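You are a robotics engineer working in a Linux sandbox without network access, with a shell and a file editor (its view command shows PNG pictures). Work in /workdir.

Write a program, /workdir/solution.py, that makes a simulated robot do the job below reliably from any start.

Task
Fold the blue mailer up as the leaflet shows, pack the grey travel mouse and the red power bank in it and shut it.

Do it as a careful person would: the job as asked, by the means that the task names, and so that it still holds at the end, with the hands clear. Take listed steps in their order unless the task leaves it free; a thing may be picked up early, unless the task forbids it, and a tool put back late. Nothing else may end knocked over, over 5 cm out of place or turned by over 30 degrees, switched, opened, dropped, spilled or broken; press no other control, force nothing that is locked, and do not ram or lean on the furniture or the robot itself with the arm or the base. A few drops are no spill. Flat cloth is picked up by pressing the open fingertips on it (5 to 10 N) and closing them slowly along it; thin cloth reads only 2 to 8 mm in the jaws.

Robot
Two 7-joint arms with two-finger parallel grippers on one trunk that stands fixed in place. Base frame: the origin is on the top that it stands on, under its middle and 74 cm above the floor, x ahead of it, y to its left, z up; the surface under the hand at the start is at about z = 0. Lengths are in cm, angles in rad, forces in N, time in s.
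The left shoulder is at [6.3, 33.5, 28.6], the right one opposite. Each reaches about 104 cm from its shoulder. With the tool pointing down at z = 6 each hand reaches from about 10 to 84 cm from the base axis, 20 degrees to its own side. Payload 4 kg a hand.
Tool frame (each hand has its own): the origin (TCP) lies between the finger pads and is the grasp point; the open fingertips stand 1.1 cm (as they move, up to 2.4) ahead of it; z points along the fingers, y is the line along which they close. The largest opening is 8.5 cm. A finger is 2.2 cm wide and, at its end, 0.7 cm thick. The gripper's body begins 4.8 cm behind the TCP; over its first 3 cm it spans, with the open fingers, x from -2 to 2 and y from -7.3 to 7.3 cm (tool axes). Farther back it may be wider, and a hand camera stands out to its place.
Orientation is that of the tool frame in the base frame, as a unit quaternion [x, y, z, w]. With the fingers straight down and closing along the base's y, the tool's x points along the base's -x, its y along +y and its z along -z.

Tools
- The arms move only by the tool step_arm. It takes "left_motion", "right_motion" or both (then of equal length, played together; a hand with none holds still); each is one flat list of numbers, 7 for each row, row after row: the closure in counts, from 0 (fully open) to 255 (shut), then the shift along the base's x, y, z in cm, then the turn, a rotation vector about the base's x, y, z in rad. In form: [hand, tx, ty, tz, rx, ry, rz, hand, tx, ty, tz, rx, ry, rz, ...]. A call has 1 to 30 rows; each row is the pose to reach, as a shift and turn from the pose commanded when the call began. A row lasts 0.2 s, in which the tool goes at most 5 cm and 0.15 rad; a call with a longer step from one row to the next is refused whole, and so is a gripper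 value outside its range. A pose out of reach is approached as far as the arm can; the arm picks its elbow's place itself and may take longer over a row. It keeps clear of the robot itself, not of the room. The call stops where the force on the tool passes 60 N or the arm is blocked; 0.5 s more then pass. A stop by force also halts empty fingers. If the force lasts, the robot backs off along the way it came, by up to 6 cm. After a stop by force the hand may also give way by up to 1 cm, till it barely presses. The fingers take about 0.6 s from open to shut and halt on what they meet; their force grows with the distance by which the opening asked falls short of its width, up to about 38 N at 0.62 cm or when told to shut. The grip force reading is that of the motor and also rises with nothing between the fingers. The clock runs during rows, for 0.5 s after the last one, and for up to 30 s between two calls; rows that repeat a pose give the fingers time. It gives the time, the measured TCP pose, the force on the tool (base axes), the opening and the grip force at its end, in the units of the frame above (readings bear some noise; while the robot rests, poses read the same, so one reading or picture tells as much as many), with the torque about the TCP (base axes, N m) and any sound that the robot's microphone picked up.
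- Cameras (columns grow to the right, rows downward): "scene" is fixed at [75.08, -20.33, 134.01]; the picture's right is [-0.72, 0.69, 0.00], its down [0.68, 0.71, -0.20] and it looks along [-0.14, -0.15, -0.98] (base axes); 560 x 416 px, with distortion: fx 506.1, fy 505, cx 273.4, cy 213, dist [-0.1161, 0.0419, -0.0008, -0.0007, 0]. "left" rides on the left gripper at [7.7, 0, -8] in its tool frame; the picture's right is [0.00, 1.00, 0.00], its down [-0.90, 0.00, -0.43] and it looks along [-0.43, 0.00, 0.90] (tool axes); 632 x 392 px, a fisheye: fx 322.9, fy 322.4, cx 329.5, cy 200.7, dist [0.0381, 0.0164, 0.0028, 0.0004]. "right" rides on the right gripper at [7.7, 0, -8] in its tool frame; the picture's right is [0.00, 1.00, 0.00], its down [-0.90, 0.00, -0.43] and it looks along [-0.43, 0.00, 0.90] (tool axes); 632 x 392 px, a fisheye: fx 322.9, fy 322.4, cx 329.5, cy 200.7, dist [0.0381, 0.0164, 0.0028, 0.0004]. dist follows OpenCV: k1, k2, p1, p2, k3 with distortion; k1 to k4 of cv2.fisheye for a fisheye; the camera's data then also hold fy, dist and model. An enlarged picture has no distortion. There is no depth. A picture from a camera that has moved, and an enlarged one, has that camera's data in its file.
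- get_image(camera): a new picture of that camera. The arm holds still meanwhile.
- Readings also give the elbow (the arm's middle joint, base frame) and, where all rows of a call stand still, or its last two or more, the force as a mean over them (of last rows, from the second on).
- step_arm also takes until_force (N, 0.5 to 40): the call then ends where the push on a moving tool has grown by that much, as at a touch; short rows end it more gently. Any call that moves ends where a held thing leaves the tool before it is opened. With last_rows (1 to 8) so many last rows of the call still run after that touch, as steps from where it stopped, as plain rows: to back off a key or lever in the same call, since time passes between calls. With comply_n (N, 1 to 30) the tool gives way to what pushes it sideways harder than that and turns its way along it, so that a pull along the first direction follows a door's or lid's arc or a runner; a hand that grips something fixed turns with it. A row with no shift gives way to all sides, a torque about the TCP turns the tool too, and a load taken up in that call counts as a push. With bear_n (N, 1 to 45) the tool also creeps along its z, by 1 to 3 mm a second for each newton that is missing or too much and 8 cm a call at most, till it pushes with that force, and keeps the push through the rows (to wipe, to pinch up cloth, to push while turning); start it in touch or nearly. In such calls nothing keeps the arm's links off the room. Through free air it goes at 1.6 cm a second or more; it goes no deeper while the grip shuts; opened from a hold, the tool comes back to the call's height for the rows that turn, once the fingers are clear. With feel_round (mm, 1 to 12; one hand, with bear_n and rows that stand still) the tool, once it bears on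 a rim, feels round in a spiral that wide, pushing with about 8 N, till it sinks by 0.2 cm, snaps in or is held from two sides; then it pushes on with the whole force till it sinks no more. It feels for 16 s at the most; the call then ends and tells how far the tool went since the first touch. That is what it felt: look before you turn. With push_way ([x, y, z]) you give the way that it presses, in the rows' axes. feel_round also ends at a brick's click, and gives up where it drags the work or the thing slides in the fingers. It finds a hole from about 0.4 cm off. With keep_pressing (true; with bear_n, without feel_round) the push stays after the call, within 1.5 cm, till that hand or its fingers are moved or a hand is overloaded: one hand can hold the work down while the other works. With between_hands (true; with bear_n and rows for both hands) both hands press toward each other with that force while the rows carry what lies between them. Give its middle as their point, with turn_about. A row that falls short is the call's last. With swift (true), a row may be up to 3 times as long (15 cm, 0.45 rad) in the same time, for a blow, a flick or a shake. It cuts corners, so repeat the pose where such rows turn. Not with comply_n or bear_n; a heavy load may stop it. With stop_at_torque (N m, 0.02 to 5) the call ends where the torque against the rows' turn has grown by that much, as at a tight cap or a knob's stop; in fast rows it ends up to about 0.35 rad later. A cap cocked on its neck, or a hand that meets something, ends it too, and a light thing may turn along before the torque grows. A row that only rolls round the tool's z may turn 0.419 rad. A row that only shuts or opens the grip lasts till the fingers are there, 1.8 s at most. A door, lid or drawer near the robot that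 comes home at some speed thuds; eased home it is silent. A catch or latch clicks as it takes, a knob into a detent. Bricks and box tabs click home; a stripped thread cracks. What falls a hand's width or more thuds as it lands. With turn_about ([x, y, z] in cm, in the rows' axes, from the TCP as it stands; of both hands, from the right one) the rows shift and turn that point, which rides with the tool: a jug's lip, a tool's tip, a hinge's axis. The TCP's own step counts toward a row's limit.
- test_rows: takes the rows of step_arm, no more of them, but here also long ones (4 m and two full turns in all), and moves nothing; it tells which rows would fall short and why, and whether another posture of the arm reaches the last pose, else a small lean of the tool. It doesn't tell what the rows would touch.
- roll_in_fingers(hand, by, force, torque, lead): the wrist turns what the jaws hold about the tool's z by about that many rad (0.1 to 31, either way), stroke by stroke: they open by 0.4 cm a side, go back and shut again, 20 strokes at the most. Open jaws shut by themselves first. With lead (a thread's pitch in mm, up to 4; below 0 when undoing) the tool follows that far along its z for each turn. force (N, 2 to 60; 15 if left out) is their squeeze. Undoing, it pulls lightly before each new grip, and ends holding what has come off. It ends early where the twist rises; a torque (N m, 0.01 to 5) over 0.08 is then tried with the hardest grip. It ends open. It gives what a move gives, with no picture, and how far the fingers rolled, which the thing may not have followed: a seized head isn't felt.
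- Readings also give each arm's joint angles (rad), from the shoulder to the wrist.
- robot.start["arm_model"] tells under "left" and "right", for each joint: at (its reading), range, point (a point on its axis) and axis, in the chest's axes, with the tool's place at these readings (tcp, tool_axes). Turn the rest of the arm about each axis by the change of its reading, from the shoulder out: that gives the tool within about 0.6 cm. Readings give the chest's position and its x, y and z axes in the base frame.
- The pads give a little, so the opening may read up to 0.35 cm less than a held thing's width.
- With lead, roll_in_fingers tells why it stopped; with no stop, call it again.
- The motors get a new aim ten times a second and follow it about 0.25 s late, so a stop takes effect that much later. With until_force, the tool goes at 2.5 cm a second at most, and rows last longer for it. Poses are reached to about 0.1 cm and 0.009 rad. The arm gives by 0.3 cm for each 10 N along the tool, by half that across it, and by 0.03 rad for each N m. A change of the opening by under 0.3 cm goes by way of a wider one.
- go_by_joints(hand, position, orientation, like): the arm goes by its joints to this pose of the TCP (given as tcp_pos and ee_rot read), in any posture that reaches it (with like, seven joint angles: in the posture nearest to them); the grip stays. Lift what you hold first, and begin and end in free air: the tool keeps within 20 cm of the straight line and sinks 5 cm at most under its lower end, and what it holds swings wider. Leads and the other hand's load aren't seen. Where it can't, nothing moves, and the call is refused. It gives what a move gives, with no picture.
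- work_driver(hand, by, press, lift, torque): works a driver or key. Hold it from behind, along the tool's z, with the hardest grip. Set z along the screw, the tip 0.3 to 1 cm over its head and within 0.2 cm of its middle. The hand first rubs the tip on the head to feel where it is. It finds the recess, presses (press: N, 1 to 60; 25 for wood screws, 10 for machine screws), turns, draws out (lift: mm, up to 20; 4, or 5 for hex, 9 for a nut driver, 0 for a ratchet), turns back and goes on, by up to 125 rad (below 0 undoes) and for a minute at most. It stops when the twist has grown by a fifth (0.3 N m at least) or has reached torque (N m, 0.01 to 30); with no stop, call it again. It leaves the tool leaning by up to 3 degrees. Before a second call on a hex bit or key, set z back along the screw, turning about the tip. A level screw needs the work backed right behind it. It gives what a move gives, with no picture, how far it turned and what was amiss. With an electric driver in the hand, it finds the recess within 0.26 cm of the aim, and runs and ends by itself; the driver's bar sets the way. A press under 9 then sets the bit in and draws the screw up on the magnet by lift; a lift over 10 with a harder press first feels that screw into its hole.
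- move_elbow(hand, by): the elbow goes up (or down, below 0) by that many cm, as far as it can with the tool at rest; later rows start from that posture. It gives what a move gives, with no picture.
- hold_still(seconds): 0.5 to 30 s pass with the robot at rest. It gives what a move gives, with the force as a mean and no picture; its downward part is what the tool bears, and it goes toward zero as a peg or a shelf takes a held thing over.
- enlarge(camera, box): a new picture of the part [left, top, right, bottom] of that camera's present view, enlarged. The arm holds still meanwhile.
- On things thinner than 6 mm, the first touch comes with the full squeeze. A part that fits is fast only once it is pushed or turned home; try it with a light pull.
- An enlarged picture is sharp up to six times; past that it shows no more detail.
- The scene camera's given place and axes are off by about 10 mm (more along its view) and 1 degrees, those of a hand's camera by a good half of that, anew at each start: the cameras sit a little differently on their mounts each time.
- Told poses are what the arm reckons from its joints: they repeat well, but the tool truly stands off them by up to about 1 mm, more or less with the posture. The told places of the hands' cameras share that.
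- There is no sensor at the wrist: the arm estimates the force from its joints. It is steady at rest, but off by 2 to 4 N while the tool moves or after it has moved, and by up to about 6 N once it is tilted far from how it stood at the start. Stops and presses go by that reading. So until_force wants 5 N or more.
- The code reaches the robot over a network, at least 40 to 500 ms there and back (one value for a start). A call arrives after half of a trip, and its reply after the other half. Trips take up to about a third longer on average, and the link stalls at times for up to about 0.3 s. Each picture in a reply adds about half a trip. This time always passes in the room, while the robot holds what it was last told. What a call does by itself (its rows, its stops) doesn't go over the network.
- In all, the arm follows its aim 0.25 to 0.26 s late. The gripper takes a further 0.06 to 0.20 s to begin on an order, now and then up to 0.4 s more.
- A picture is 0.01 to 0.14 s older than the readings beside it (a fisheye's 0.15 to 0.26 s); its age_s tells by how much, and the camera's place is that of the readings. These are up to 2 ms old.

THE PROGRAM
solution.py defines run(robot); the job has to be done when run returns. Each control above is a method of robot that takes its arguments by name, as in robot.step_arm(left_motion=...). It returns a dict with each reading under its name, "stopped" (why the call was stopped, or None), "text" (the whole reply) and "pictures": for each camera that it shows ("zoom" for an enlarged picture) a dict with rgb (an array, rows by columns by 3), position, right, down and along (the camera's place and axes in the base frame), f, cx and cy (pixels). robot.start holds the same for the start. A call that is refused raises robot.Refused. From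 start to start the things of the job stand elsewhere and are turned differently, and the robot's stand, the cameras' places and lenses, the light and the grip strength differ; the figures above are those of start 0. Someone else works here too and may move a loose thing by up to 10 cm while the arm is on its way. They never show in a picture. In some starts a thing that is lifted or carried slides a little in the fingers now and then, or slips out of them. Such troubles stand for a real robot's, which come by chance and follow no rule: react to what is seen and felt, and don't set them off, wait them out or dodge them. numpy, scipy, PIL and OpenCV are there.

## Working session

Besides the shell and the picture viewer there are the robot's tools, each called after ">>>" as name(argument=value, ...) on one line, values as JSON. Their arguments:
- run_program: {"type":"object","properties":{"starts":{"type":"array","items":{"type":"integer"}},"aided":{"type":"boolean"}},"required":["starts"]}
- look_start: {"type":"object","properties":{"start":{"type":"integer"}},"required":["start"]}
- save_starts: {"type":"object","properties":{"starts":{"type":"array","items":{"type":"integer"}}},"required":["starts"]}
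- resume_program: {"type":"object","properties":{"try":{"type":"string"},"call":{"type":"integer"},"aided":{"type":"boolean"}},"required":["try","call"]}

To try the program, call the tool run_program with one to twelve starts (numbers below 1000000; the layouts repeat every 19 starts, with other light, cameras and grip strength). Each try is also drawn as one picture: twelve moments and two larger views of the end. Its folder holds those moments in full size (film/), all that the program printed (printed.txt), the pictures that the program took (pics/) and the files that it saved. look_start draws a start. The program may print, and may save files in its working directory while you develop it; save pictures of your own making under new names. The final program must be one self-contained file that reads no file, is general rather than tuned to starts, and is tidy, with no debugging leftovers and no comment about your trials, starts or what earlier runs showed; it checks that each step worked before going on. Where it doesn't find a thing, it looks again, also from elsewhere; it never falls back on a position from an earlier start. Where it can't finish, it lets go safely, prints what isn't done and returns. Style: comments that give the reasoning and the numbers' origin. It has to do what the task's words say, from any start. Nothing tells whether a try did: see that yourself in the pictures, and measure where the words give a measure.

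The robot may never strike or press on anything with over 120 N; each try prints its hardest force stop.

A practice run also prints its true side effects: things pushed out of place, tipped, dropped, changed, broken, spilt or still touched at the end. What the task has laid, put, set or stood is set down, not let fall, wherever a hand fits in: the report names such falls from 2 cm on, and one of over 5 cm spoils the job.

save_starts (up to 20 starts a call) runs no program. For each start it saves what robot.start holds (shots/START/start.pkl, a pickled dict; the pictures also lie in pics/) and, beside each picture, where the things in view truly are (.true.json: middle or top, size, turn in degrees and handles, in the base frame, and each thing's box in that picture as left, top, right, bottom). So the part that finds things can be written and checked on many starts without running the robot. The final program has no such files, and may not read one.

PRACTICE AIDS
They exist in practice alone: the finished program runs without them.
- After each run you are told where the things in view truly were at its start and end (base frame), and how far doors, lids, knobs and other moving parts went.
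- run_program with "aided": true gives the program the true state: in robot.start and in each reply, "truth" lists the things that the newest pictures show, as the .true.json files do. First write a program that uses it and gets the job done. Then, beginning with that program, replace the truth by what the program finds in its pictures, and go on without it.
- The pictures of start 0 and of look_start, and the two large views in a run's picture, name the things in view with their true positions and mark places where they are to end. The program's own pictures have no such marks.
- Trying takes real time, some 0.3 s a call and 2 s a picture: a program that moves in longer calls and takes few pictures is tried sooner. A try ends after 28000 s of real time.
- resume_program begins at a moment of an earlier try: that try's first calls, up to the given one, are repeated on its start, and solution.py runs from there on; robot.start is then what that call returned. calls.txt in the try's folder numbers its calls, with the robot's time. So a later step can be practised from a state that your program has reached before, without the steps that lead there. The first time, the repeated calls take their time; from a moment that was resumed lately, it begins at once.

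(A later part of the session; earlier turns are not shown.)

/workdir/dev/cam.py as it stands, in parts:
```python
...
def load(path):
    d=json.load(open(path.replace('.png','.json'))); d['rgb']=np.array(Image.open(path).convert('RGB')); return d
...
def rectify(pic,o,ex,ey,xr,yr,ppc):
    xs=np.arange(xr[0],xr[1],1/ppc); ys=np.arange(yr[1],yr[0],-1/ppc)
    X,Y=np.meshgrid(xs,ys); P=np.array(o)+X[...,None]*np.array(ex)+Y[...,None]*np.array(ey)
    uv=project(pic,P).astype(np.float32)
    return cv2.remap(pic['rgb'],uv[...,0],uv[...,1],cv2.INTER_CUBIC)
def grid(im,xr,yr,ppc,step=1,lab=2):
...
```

```bash
cd /workdir
python3 - <<'EOF'
import json,glob,numpy as np,pickle
un=lambda c:((c[1]-c[0])/2**.5,(c[0]+c[1])/2**.5)
names=set()
for k in range(19):
    T={}
    for f in sorted(glob.glob(f'shots/{k}/pics/*.true.json')+glob.glob(f'shots/{k}/*.true.json')):
        d=json.load(open(f)); d=d['things'] if isinstance(d,dict) else d
        for t in d: T[t['name']]=t
    names|=set(T)
    s=pickle.load(open(f'shots/{k}/start.pkl','rb'))
    o=''
    for n in ('blue mailer','red power bank','grey travel mouse','leaflet','dishcloth'):
        o+=' | %5.1f %5.1f %4.0f'%(*un(T[n]['centre']),T[n].get('yaw',0)) if n in T else ' |        -        '
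    print('%2d'%k,o,'| L',np.round(s['left_tcp_pos']).astype(int),'R',np.round(s['right_tcp_pos']).astype(int),'S',np.round(s['pictures']['scene']['position']).astype(int))
print([n for n in names if not n.startswith('blue mailer')]); print({k:v for k,v in T['grey travel mouse'].items()}); print(s.keys()); print({k:(v if k!='rgb' else v.shape) for k,v in s['pictures']['left'].items()})
EOF
cat dev/cam.py
```

```text
 0  | -68.2  18.9  115 | -44.8  -5.8 -127 | -92.2   2.1  -40 | -66.3 -26.2  138 |        -         | L [54  0 33] R [ 48 -51  27] S [ 75 -20 134]
 1  | -71.2  15.9  133 | -42.1  -9.0  177 | -90.4  -5.6  103 | -61.2 -26.9  137 |  -7.4  15.1    0 | L [37 -5 28] R [ 37 -51  33] S [ 45 -11  95]
 2  | -63.1  20.0  165 | -44.1  -1.8  162 | -89.1  -7.6 -164 | -70.0 -25.6  138 |  -7.4  15.1    0 | L [37 -5 24] R [ 47 -59  24] S [ 78 -21  96]
 3  | -71.0  17.3  124 | -45.6  -4.2    8 | -91.4  -1.9  105 | -62.4 -27.9  135 |        -         | L [45 -9 26] R [ 47 -59  23] S [ 52 -19  97]
 4  | -69.9  16.3  125 | -45.0   2.4 -106 | -88.1  -3.4   98 | -69.6 -26.6  132 |  -7.4  15.1    0 | L [38 -1 34] R [ 41 -55  31] S [ 62 -15  99]
 5  | -67.5  14.8  127 | -45.5 -13.2  129 | -85.9  -1.8    2 | -77.2 -27.7  135 |  -7.4  15.1    0 | L [38 -1 27] R [ 43 -62  27] S [ 69 -30 104]
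 6  | -71.8  16.4  120 | -43.8  -3.1  144 | -88.8  -4.1 -171 | -69.2 -25.3  134 |        -         | L [54  0 30] R [ 46 -48  34] S [ 79 -19  95]
 7  | -65.5  15.5  106 | -37.5   1.9   38 | -88.1  -4.5  164 | -63.0 -25.4  131 |        -         | L [54 -8 30] R [ 49 -61  29] S [118 -45  65]
 8  | -70.1  17.3  116 | -44.9 -10.5   67 | -88.6  -5.4   12 | -61.0 -26.9  134 |  -7.4  15.1    0 | L [37 -3 25] R [ 47 -51  33] S [ 51 -20  98]
 9  | -63.1  20.0  125 | -43.4  -0.7   42 | -93.6  -6.7  -76 | -61.9 -27.4  134 |  -7.4  15.1    0 | L [38 -1 25] R [ 39 -49  32] S [ 65 -30 102]
10  | -65.3  16.3  129 | -50.3 -13.6 -174 | -88.2  -6.9   82 | -77.4 -25.1  135 |  -7.4  15.1    0 | L [38 -1 23] R [ 42 -47  32] S [ 83 -25  99]
11  | -61.1  13.4  142 | -43.4   0.3  -22 | -89.4   2.6  146 | -64.3 -26.8  135 |        -         | L [54  0 31] R [ 48 -58  28] S [ 86 -42  96]
12  | -65.4  12.7  103 | -39.3   4.0 -160 | -90.4   1.3   60 | -67.8 -24.8  137 |        -         | L [54 -2 33] R [ 47 -59  26] S [ 73 -19  96]
13  | -62.9  16.3  126 | -40.4  -5.7   16 | -91.1  -1.1  171 | -68.0 -26.3  133 |        -         | L [45 -8 31] R [ 48 -49  32] S [ 60 -11  96]
14  | -70.0  16.7  125 | -39.5   1.3  -32 | -86.2  -6.4  156 | -62.9 -26.8  136 |        -         | L [45 -8 34] R [ 40 -44  34] S [ 75 -20  93]
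15  | -65.8  16.3  142 | -46.2  -1.1 -138 | -88.2  -4.1   92 | -66.5 -27.1  133 |  -7.4  15.1    0 | L [38 -1 28] R [ 48 -60  28] S [56 -8 95]
16  | -65.4  19.7  130 | -45.1  -0.7 -137 | -89.0   3.5   35 | -62.5 -26.6  136 |        -         | L [54 -7 32] R [ 43 -55  26] S [ 70 -32 100]
17  | -57.3  13.0  147 | -42.9  -4.7    0 | -93.3  -6.5   25 | -78.1 -26.9  137 |        -         | L [54 -9 30] R [ 44 -60  32] S [ 73 -29  97]
18  | -61.4  19.7  146 | -46.0  -8.6   34 | -88.0  -4.9  -47 | -75.1 -25.9  133 |  -7.4  15.1    0 | L [38  0 27] R [ 43 -64  28] S [ 72 -23 104]
['dishcloth', 'grey travel mouse', 'red power bank', 'leaflet']
{'name': 'grey travel mouse', 'centre': [58.7, -65.7, 1.1], 'size': [5.4, 9.4, 2.2], 'yaw': -47.0, 'tilt': 0, 'foot_top_z': [0.0, 2.2], 'box': [128, 168, 152, 204]}
dict_keys(['stopped', 'text', 'time_s', 'left_tcp_pos', 'left_ee_rot', 'left_contact_force', 'left_wrist_torque', 'left_finger_gap', 'left_grasp_force', 'left_joint angles', 'left_elbow', 'right_tcp_pos', 'right_ee_rot', 'right_contact_force', 'right_wrist_torque', 'right_finger_gap', 'right_grasp_force', 'right_joint angles', 'right_elbow', 'chest position', 'chest axes', 'pictures', 'arm_model'])
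{'position': array([29.99, -0.46, 34.6 ]), 'right': array([-1.4e-03,  1.0e+00, -6.0e-04]), 'down': array([0.9029, 0.0015, 0.4299]), 'along': array([ 4.299e-01,  1.000e-04, -9.029e-01]), 'f': 322.9, 'cx': 329.5, 'cy': 200.7, 'fy': 322.4, 'dist': array([0.0381, 0.0164, 0.0028, 0.0004]), 'model': 'fisheye', 'age_s': 0.218, 'rgb': (392, 632, 3)}
import numpy as np, json, cv2
from PIL import Image
def load(path):
    d=json.load(open(path.replace('.png','.json'))); d['rgb']=np.array(Image.open(path).convert('RGB')); return d
def project(pic,P):
    P=np.asarray(P,float); q=(P-np.array(pic['position']))@np.array([pic['right'],pic['down'],pic['along']]).T
    z=np.maximum(q[...,2],1e-3); x=q[...,0]/z; y=q[...,1]/z
    k=pic.get('dist')
    if k is not None and pic.get('model')=='fisheye':
        r=np.hypot(x,y)+1e-12; t=np.arctan(r); td=t*(1+k[0]*t**2+k[1]*t**4+k[2]*t**6+k[3]*t**8); x=x*td/r; y=y*td/r
    elif k is not None:
        r2=np.minimum(x*x+y*y,1.5); s=1+k[0]*r2+k[1]*r2**2+k[4]*r2**3
        x,y=x*s+2*k[2]*x*y+k[3]*(r2+2*x*x), y*s+k[2]*(r2+2*y*y)+2*k[3]*x*y
    return np.stack([pic['f']*x+pic['cx'],pic.get('fy',pic['f'])*y+pic['cy']],-1)
def rectify(pic,o,ex,ey,xr,yr,ppc):
    xs=np.arange(xr[0],xr[1],1/ppc); ys=np.arange(yr[1],yr[0],-1/ppc)
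    X,Y=np.meshgrid(xs,ys); P=np.array(o)+X[...,None]*np.array(ex)+Y[...,None]*np.array(ey)
    uv=project(pic,P).astype(np.float32)
    return cv2.remap(pic['rgb'],uv[...,0],uv[...,1],cv2.INTER_CUBIC)
def grid(im,xr,yr,ppc,step=1,lab=2):
    im=im.copy(); ov=im.copy()
    for x in np.arange(np.ceil(xr[0]),xr[1],step):
        u=int(round((x-xr[0])*ppc)); cv2.line(ov,(u,0),(u,im.shape[0]),(255,255,0) if x%5==0 else (255,255,255),1)
        if x%lab==0: cv2.putText(im,'%g'%x,(u-6,12),0,0.4,(255,0,0),1); cv2.putText(ov,'%g'%x,(u-6,12),0,0.4,(255,0,0),1)
    for y in np.arange(np.ceil(yr[0]),yr[1],step):
        v=int(round((yr[1]-y)*ppc)); cv2.line(ov,(0,v),(im.shape[1],v),(255,255,0) if y%5==0 else (255,255,255),1)
        if y%lab==0: cv2.putText(im,'%g'%y,(2,v+4),0,0.4,(255,0,0),1); cv2.putText(ov,'%g'%y,(2,v+4),0,0.4,(255,0,0),1)
    return cv2.addWeighted(im,0.72,ov,0.28,0)
```

```bash
cd /workdir; python3 - <<'EOF'
import cv2,numpy as np,pickle
t=[cv2.resize(pickle.load(open(f'shots/{k}/start.pkl','rb'))['pictures']['scene']['rgb'][...,::-1],(350,260),interpolation=cv2.INTER_AREA) for k in range(19)]
for k,i in enumerate(t): cv2.putText(i,str(k),(4,18),0,.6,(0,255,255),2)
t.append(t[0]*0)
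cv2.imwrite('pics/s.png',np.vstack([np.hstack(t[i:i+4]) for i in range(0,20,4)]))
EOF
```

```text
(no output)
```

View /workdir/pics/s.png

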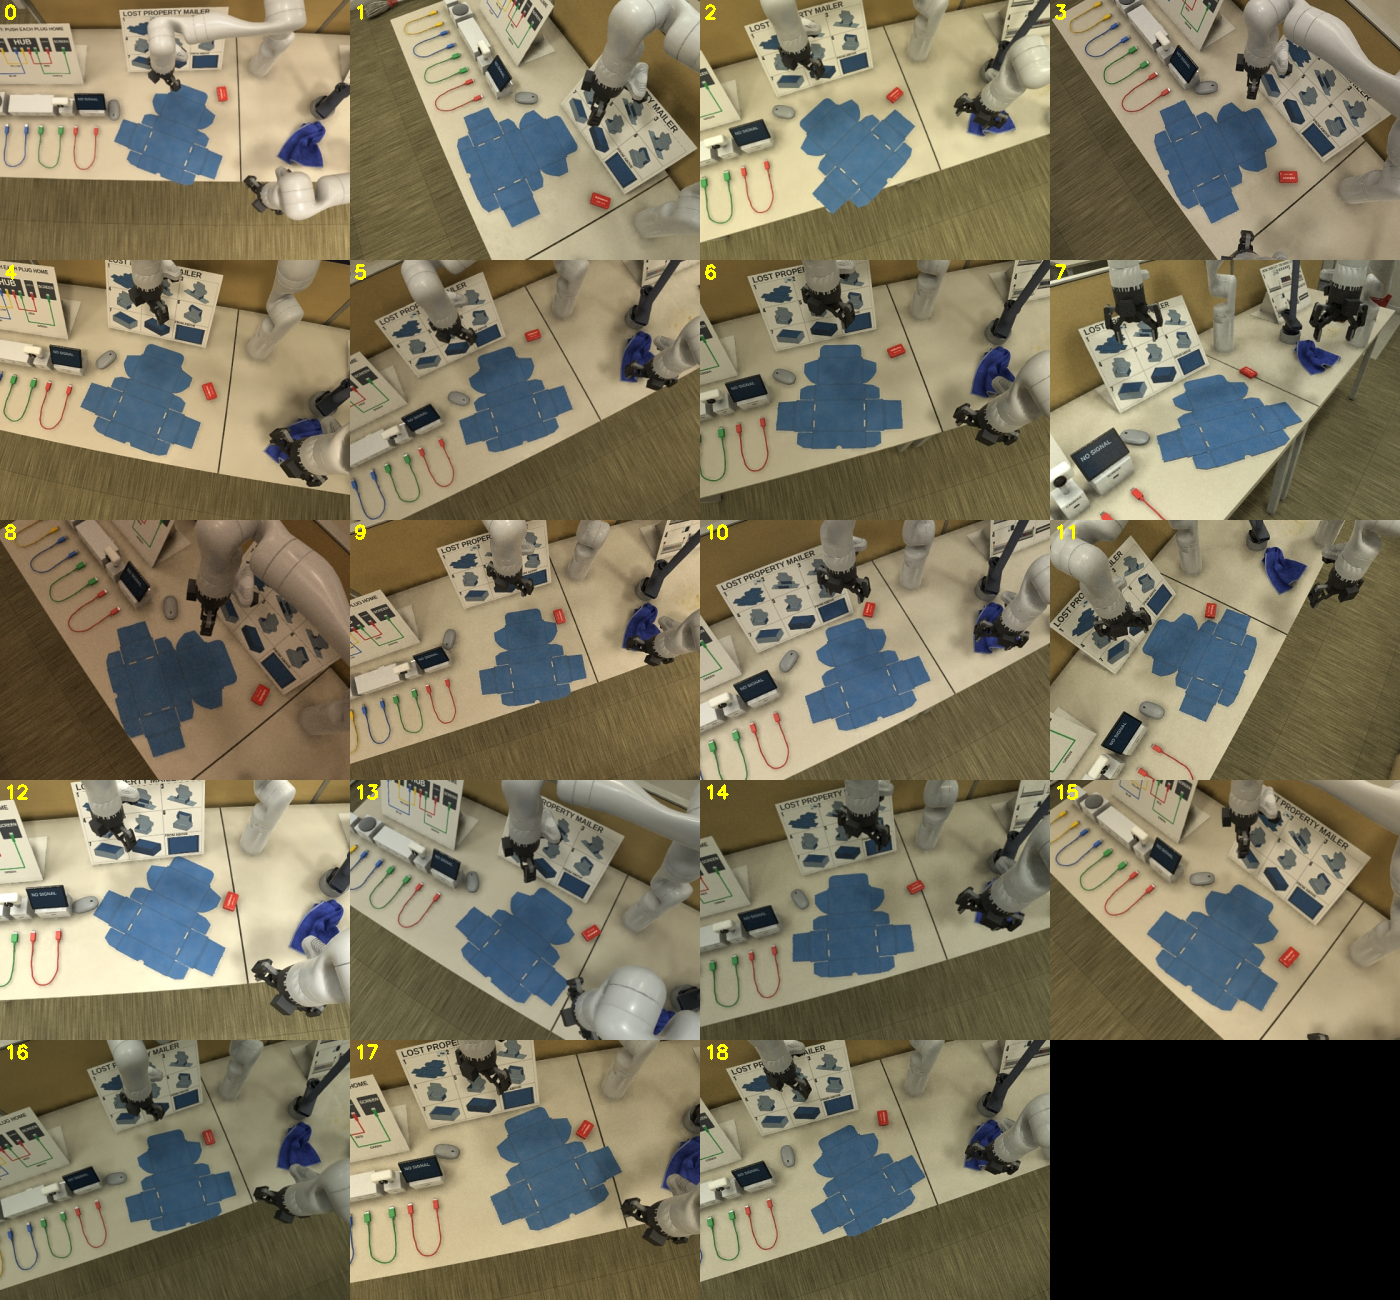

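```bash
cd /workdir
grep -h -E "^(pushed|press|under|f2|crease|rel|pinch|lifted|carried)" runs/019_start17/printed.txt | cut -c1-200 | head -14; echo; cut -c1-210 runs/023_start17/printed.txt | head -22
python3 - <<'EOF'
import sys; sys.path.insert(0,'dev')
from cam import *
import pickle
t=[]
U=np.array([-1,1,0])/2**.5; N=np.array([1,1,0])/2**.5
for k in (0,12,13,7,17,9):
    p=pickle.load(open(f'shots/{k}/start.pkl','rb'))['pictures']['scene']
    im=grid(rectify(p,(0,0,0),U,-N,(-112,-78),(-16,18),12),(-112,-78),(-16,18),12,step=5/1 if False else 2,lab=4)
    t.append(im[...,::-1])
cv2.imwrite('pics/s.png',np.vstack([np.hstack(t[:3]),np.hstack(t[3:])]))
EOF
```

```text
pushed:  |M 0.0,0.0,0.2 y+0 t0 |L 14.1,-6.4,28.7 F-1,-1,0 g8.5 s-2 |R 0.8,31.6,4.0 F1,0,1 g8.5 s-13
press:  |M 0.0,0.0,0.2 y+0 t0 |L 14.1,-6.4,28.7 F-1,-3,-1 g8.5 s-2 |R 3.0,3.5,0.8 F3,5,23 g8.5 s-22
under:  |M 0.0,0.0,0.2 y+0 t0 |L 5.0,-11.9,-2.9 F-4,-8,0 g0.0 s25 |R 3.0,3.5,0.8 F3,6,22 g8.5 s-22
f2: fw=134 |M -0.1,-0.1,0.2 y+0 t0 |L 5.0,-3.5,4.0 F-4,-7,1 g0.0 s27 |R 3.0,3.5,0.8 F3,5,23 g8.5 s-22
crease 140: fw=138 lfe=-6 rfe=-6 |M -0.1,-0.1,0.2 y+0 t0 |L 4.9,-3.2,3.7 F-1,-11,4 g0.0 s26 |R 3.0,3.5,0.8 F2,5,22 g8.5 s-22
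crease 144: fw=143 lfe=-16 rfe=-16 |M -0.1,-0.1,0.2 y+0 t0 |L 4.9,-2.9,3.5 F2,-12,10 g0.0 s25 |R 3.0,3.5,0.8 F2,5,22 g8.5 s-22
crease 148: fw=146 lfe=-26 rfe=-26 |M -0.1,-0.1,0.2 y+0 t0 |L 4.9,-2.8,3.3 F4,-15,14 g0.0 s24 |R 3.0,3.5,0.8 F2,5,22 g8.5 s-22
crease 149: fw=148 lfe=-31 rfe=-31 |M -0.1,-0.1,0.2 y+0 t0 |L 4.9,-2.7,3.1 F5,-13,16 g0.0 s24 |R 3.0,3.5,0.8 F2,5,22 g8.5 s-22
rel: fw=83 lfe=-13 rfe=-13 |M -0.1,-0.1,0.2 y+0 t0 |L 5.0,-13.0,4.0 F-0,-2,-1 g0.0 s20 |R 3.0,3.5,0.8 F2,5,23 g8.5 s-22
pinch:  |M -0.1,-0.1,0.2 y+0 t0 |L 3.5,-6.4,3.4 F0,-2,-2 g0.3 s-11 |R -19.9,20.1,24.9 F0,0,1 g8.5 s-35
lifted: fw=63 |M 0.0,-0.1,2.2 y+0 t4 |L 3.4,-7.3,5.6 F-1,-3,-1 g0.3 s-3 |R -19.9,20.0,24.9 F1,-0,0 g8.5 s-35
carried:  |M 0.1,-0.1,2.2 y+0 t4 |L 3.5,-7.2,5.7 F-3,-4,-1 g0.3 s3 |R -33.8,-0.8,24.9 F0,-0,0 g8.5 s-35
under:  |M 0.0,-0.2,2.2 y+0 t4 |L 3.5,-7.3,5.7 F-0,-3,-2 g0.3 s3 |R -5.9,25.6,2.0 F-1,3,1 g0.0 s-20

tilted: fw=38 |M 0.0,-0.3,7.5 y+0 t10 |L 3.4,-9.0,8.1 F-2,-2,-0 g0.3 s13 |R -33.1,5.6,24.9 F1,0,1 g8.5 s-35
  elbow n -30.68136323568429
under: fw=35 |M 0.0,-0.3,7.3 y+0 t7 |L 3.4,-9.0,8.1 F-2,-4,1 g0.3 s13 |R -4.9,25.5,5.7 F-2,4,-1 g0.0 s-43
  elbow n -30.752073913802946
down: bw=3 fw=106 l=3 |M 0.0,-0.1,1.3 y+0 t11 |L 3.5,-5.6,3.5 F-0,-5,2 g0.3 s-7 |R -5.0,25.5,5.7 F-1,4,-2 g0.0 s-43
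  elbow n -30.752073913802946
let go: fw=78 |M 0.4,0.9,1.4 y+1 t12 |L 6.9,-4.9,10.6 F-3,-2,-2 g4.0 s-10 |R -5.0,25.5,5.7 F0,4,-2 g0.0 s-43
  elbow n -30.766216049426685
hold: bw=10 l=7 rbe=3 rfe=-11 row=4 rwt=3 |M 0.5,0.4,1.6 y+2 t7 |L 14.6,-0.0,1.2 F2,-2,24 g8.5 s55 |R -5.0,25.5,5.7 F-1,3,-3 g0.0 s-43
MARK hold 33 t78
b60: bw=53 fw=76 l=10 rbe=-0 row=2 |M 0.0,0.0,0.6 y+0 t3 |L 14.0,-1.0,1.1 F2,-2,21 g8.5 s55 |R -5.0,17.0,16.5 F-1,4,-3 g0.0 s-44
b105: bw=99 l=8 |M 0.0,0.0,0.3 y+0 t1 |L 14.0,-1.0,1.1 F2,-1,21 g8.5 s55 |R -4.5,2.2,19.5 F-1,4,-0 g0.0 s-43
slid: bw=120 l=1 rbe=-2 row=-0 |M 0.0,0.0,0.2 y+0 t0 |L 14.0,-1.0,1.1 F1,-1,21 g8.5 s55 |R -4.0,4.2,5.2 F-1,3,3 g0.0 s-39
b140: bw=136 rbe=-9 |M -0.1,-0.1,0.2 y+0 t0 |L 14.0,-1.0,1.1 F1,-2,21 g8.5 s55 |R -4.0,2.8,4.3 F-0,5,3 g0.0 s-39
crease 144: bw=140 lbe=-6 rbe=-11 |M -0.2,-0.3,0.2 y+1 t0 |L 14.0,-1.0,1.1 F-1,-2,20 g8.5 s55 |R -4.0,2.3,4.0 F-1,9,9 g0.0 s-39
crease 149: bw=144 lbe=-14 rbe=-15 |M -0.2,-0.3,0.2 y+1 t0 |L 14.0,-1.0,1.1 F-1,-3,19 g8.5 s55 |R -4.0,2.0,3.7 F-2,12,13 g0.0 s-40
rel: bw=75 lbe=-4 rbe=-4 |M -0.2,-0.3,0.2 y+1 t0 |L 14.0,-1.0,1.1 F0,-2,19 g8.5 s55 |R -22.0,8.9,14.0 F0,3,-0 g0.0 s-35
free: rwt=1 |M 0.4,-0.3,0.2 y+1 t0 |L 22.1,-0.0,12.0 F-1,-3,-2 g8.5 s43 |R -22.0,8.9,14.0 F0,3,-0 g0.0 s-35
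MARK back 42 t98
```

View /workdir/pics/s.png

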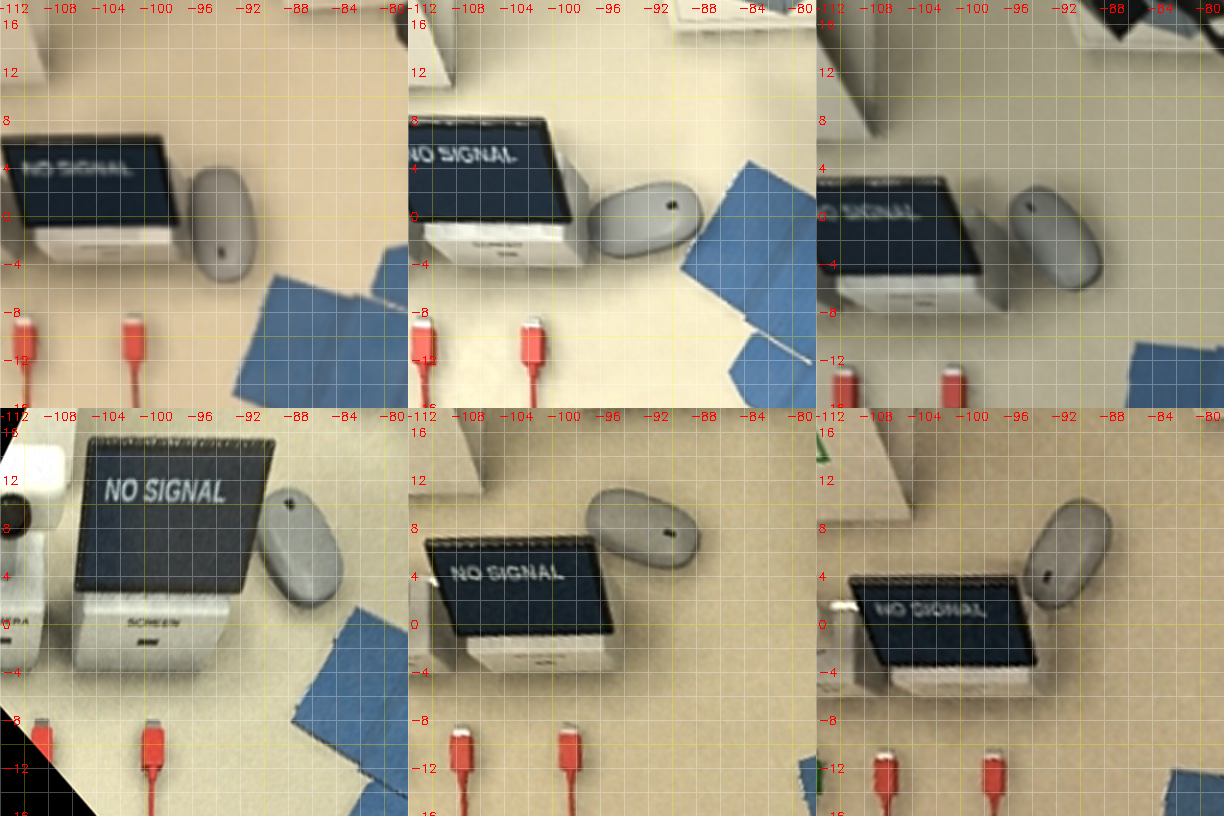

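```bash
cd /workdir; ls; wc -l dev/*.py
```

```text
__pycache__
dev
lib0.py
mk.sh
pics
runs
shots
sn.py
solution.py
start0
sx.py
   49 dev/arm.py
  140 dev/base.py
   28 dev/cam.py
   18 dev/chk.py
   52 dev/draw.py
    3 dev/e.py
   31 dev/e1.py
    5 dev/e19.py
   11 dev/e2.py
    6 dev/e20.py
   34 dev/e32.py
   35 dev/e40.py
   33 dev/model.py
   13 dev/scan.py
  237 dev/st.py
  139 dev/st2.py
    9 dev/t_arm.py
  843 total
```

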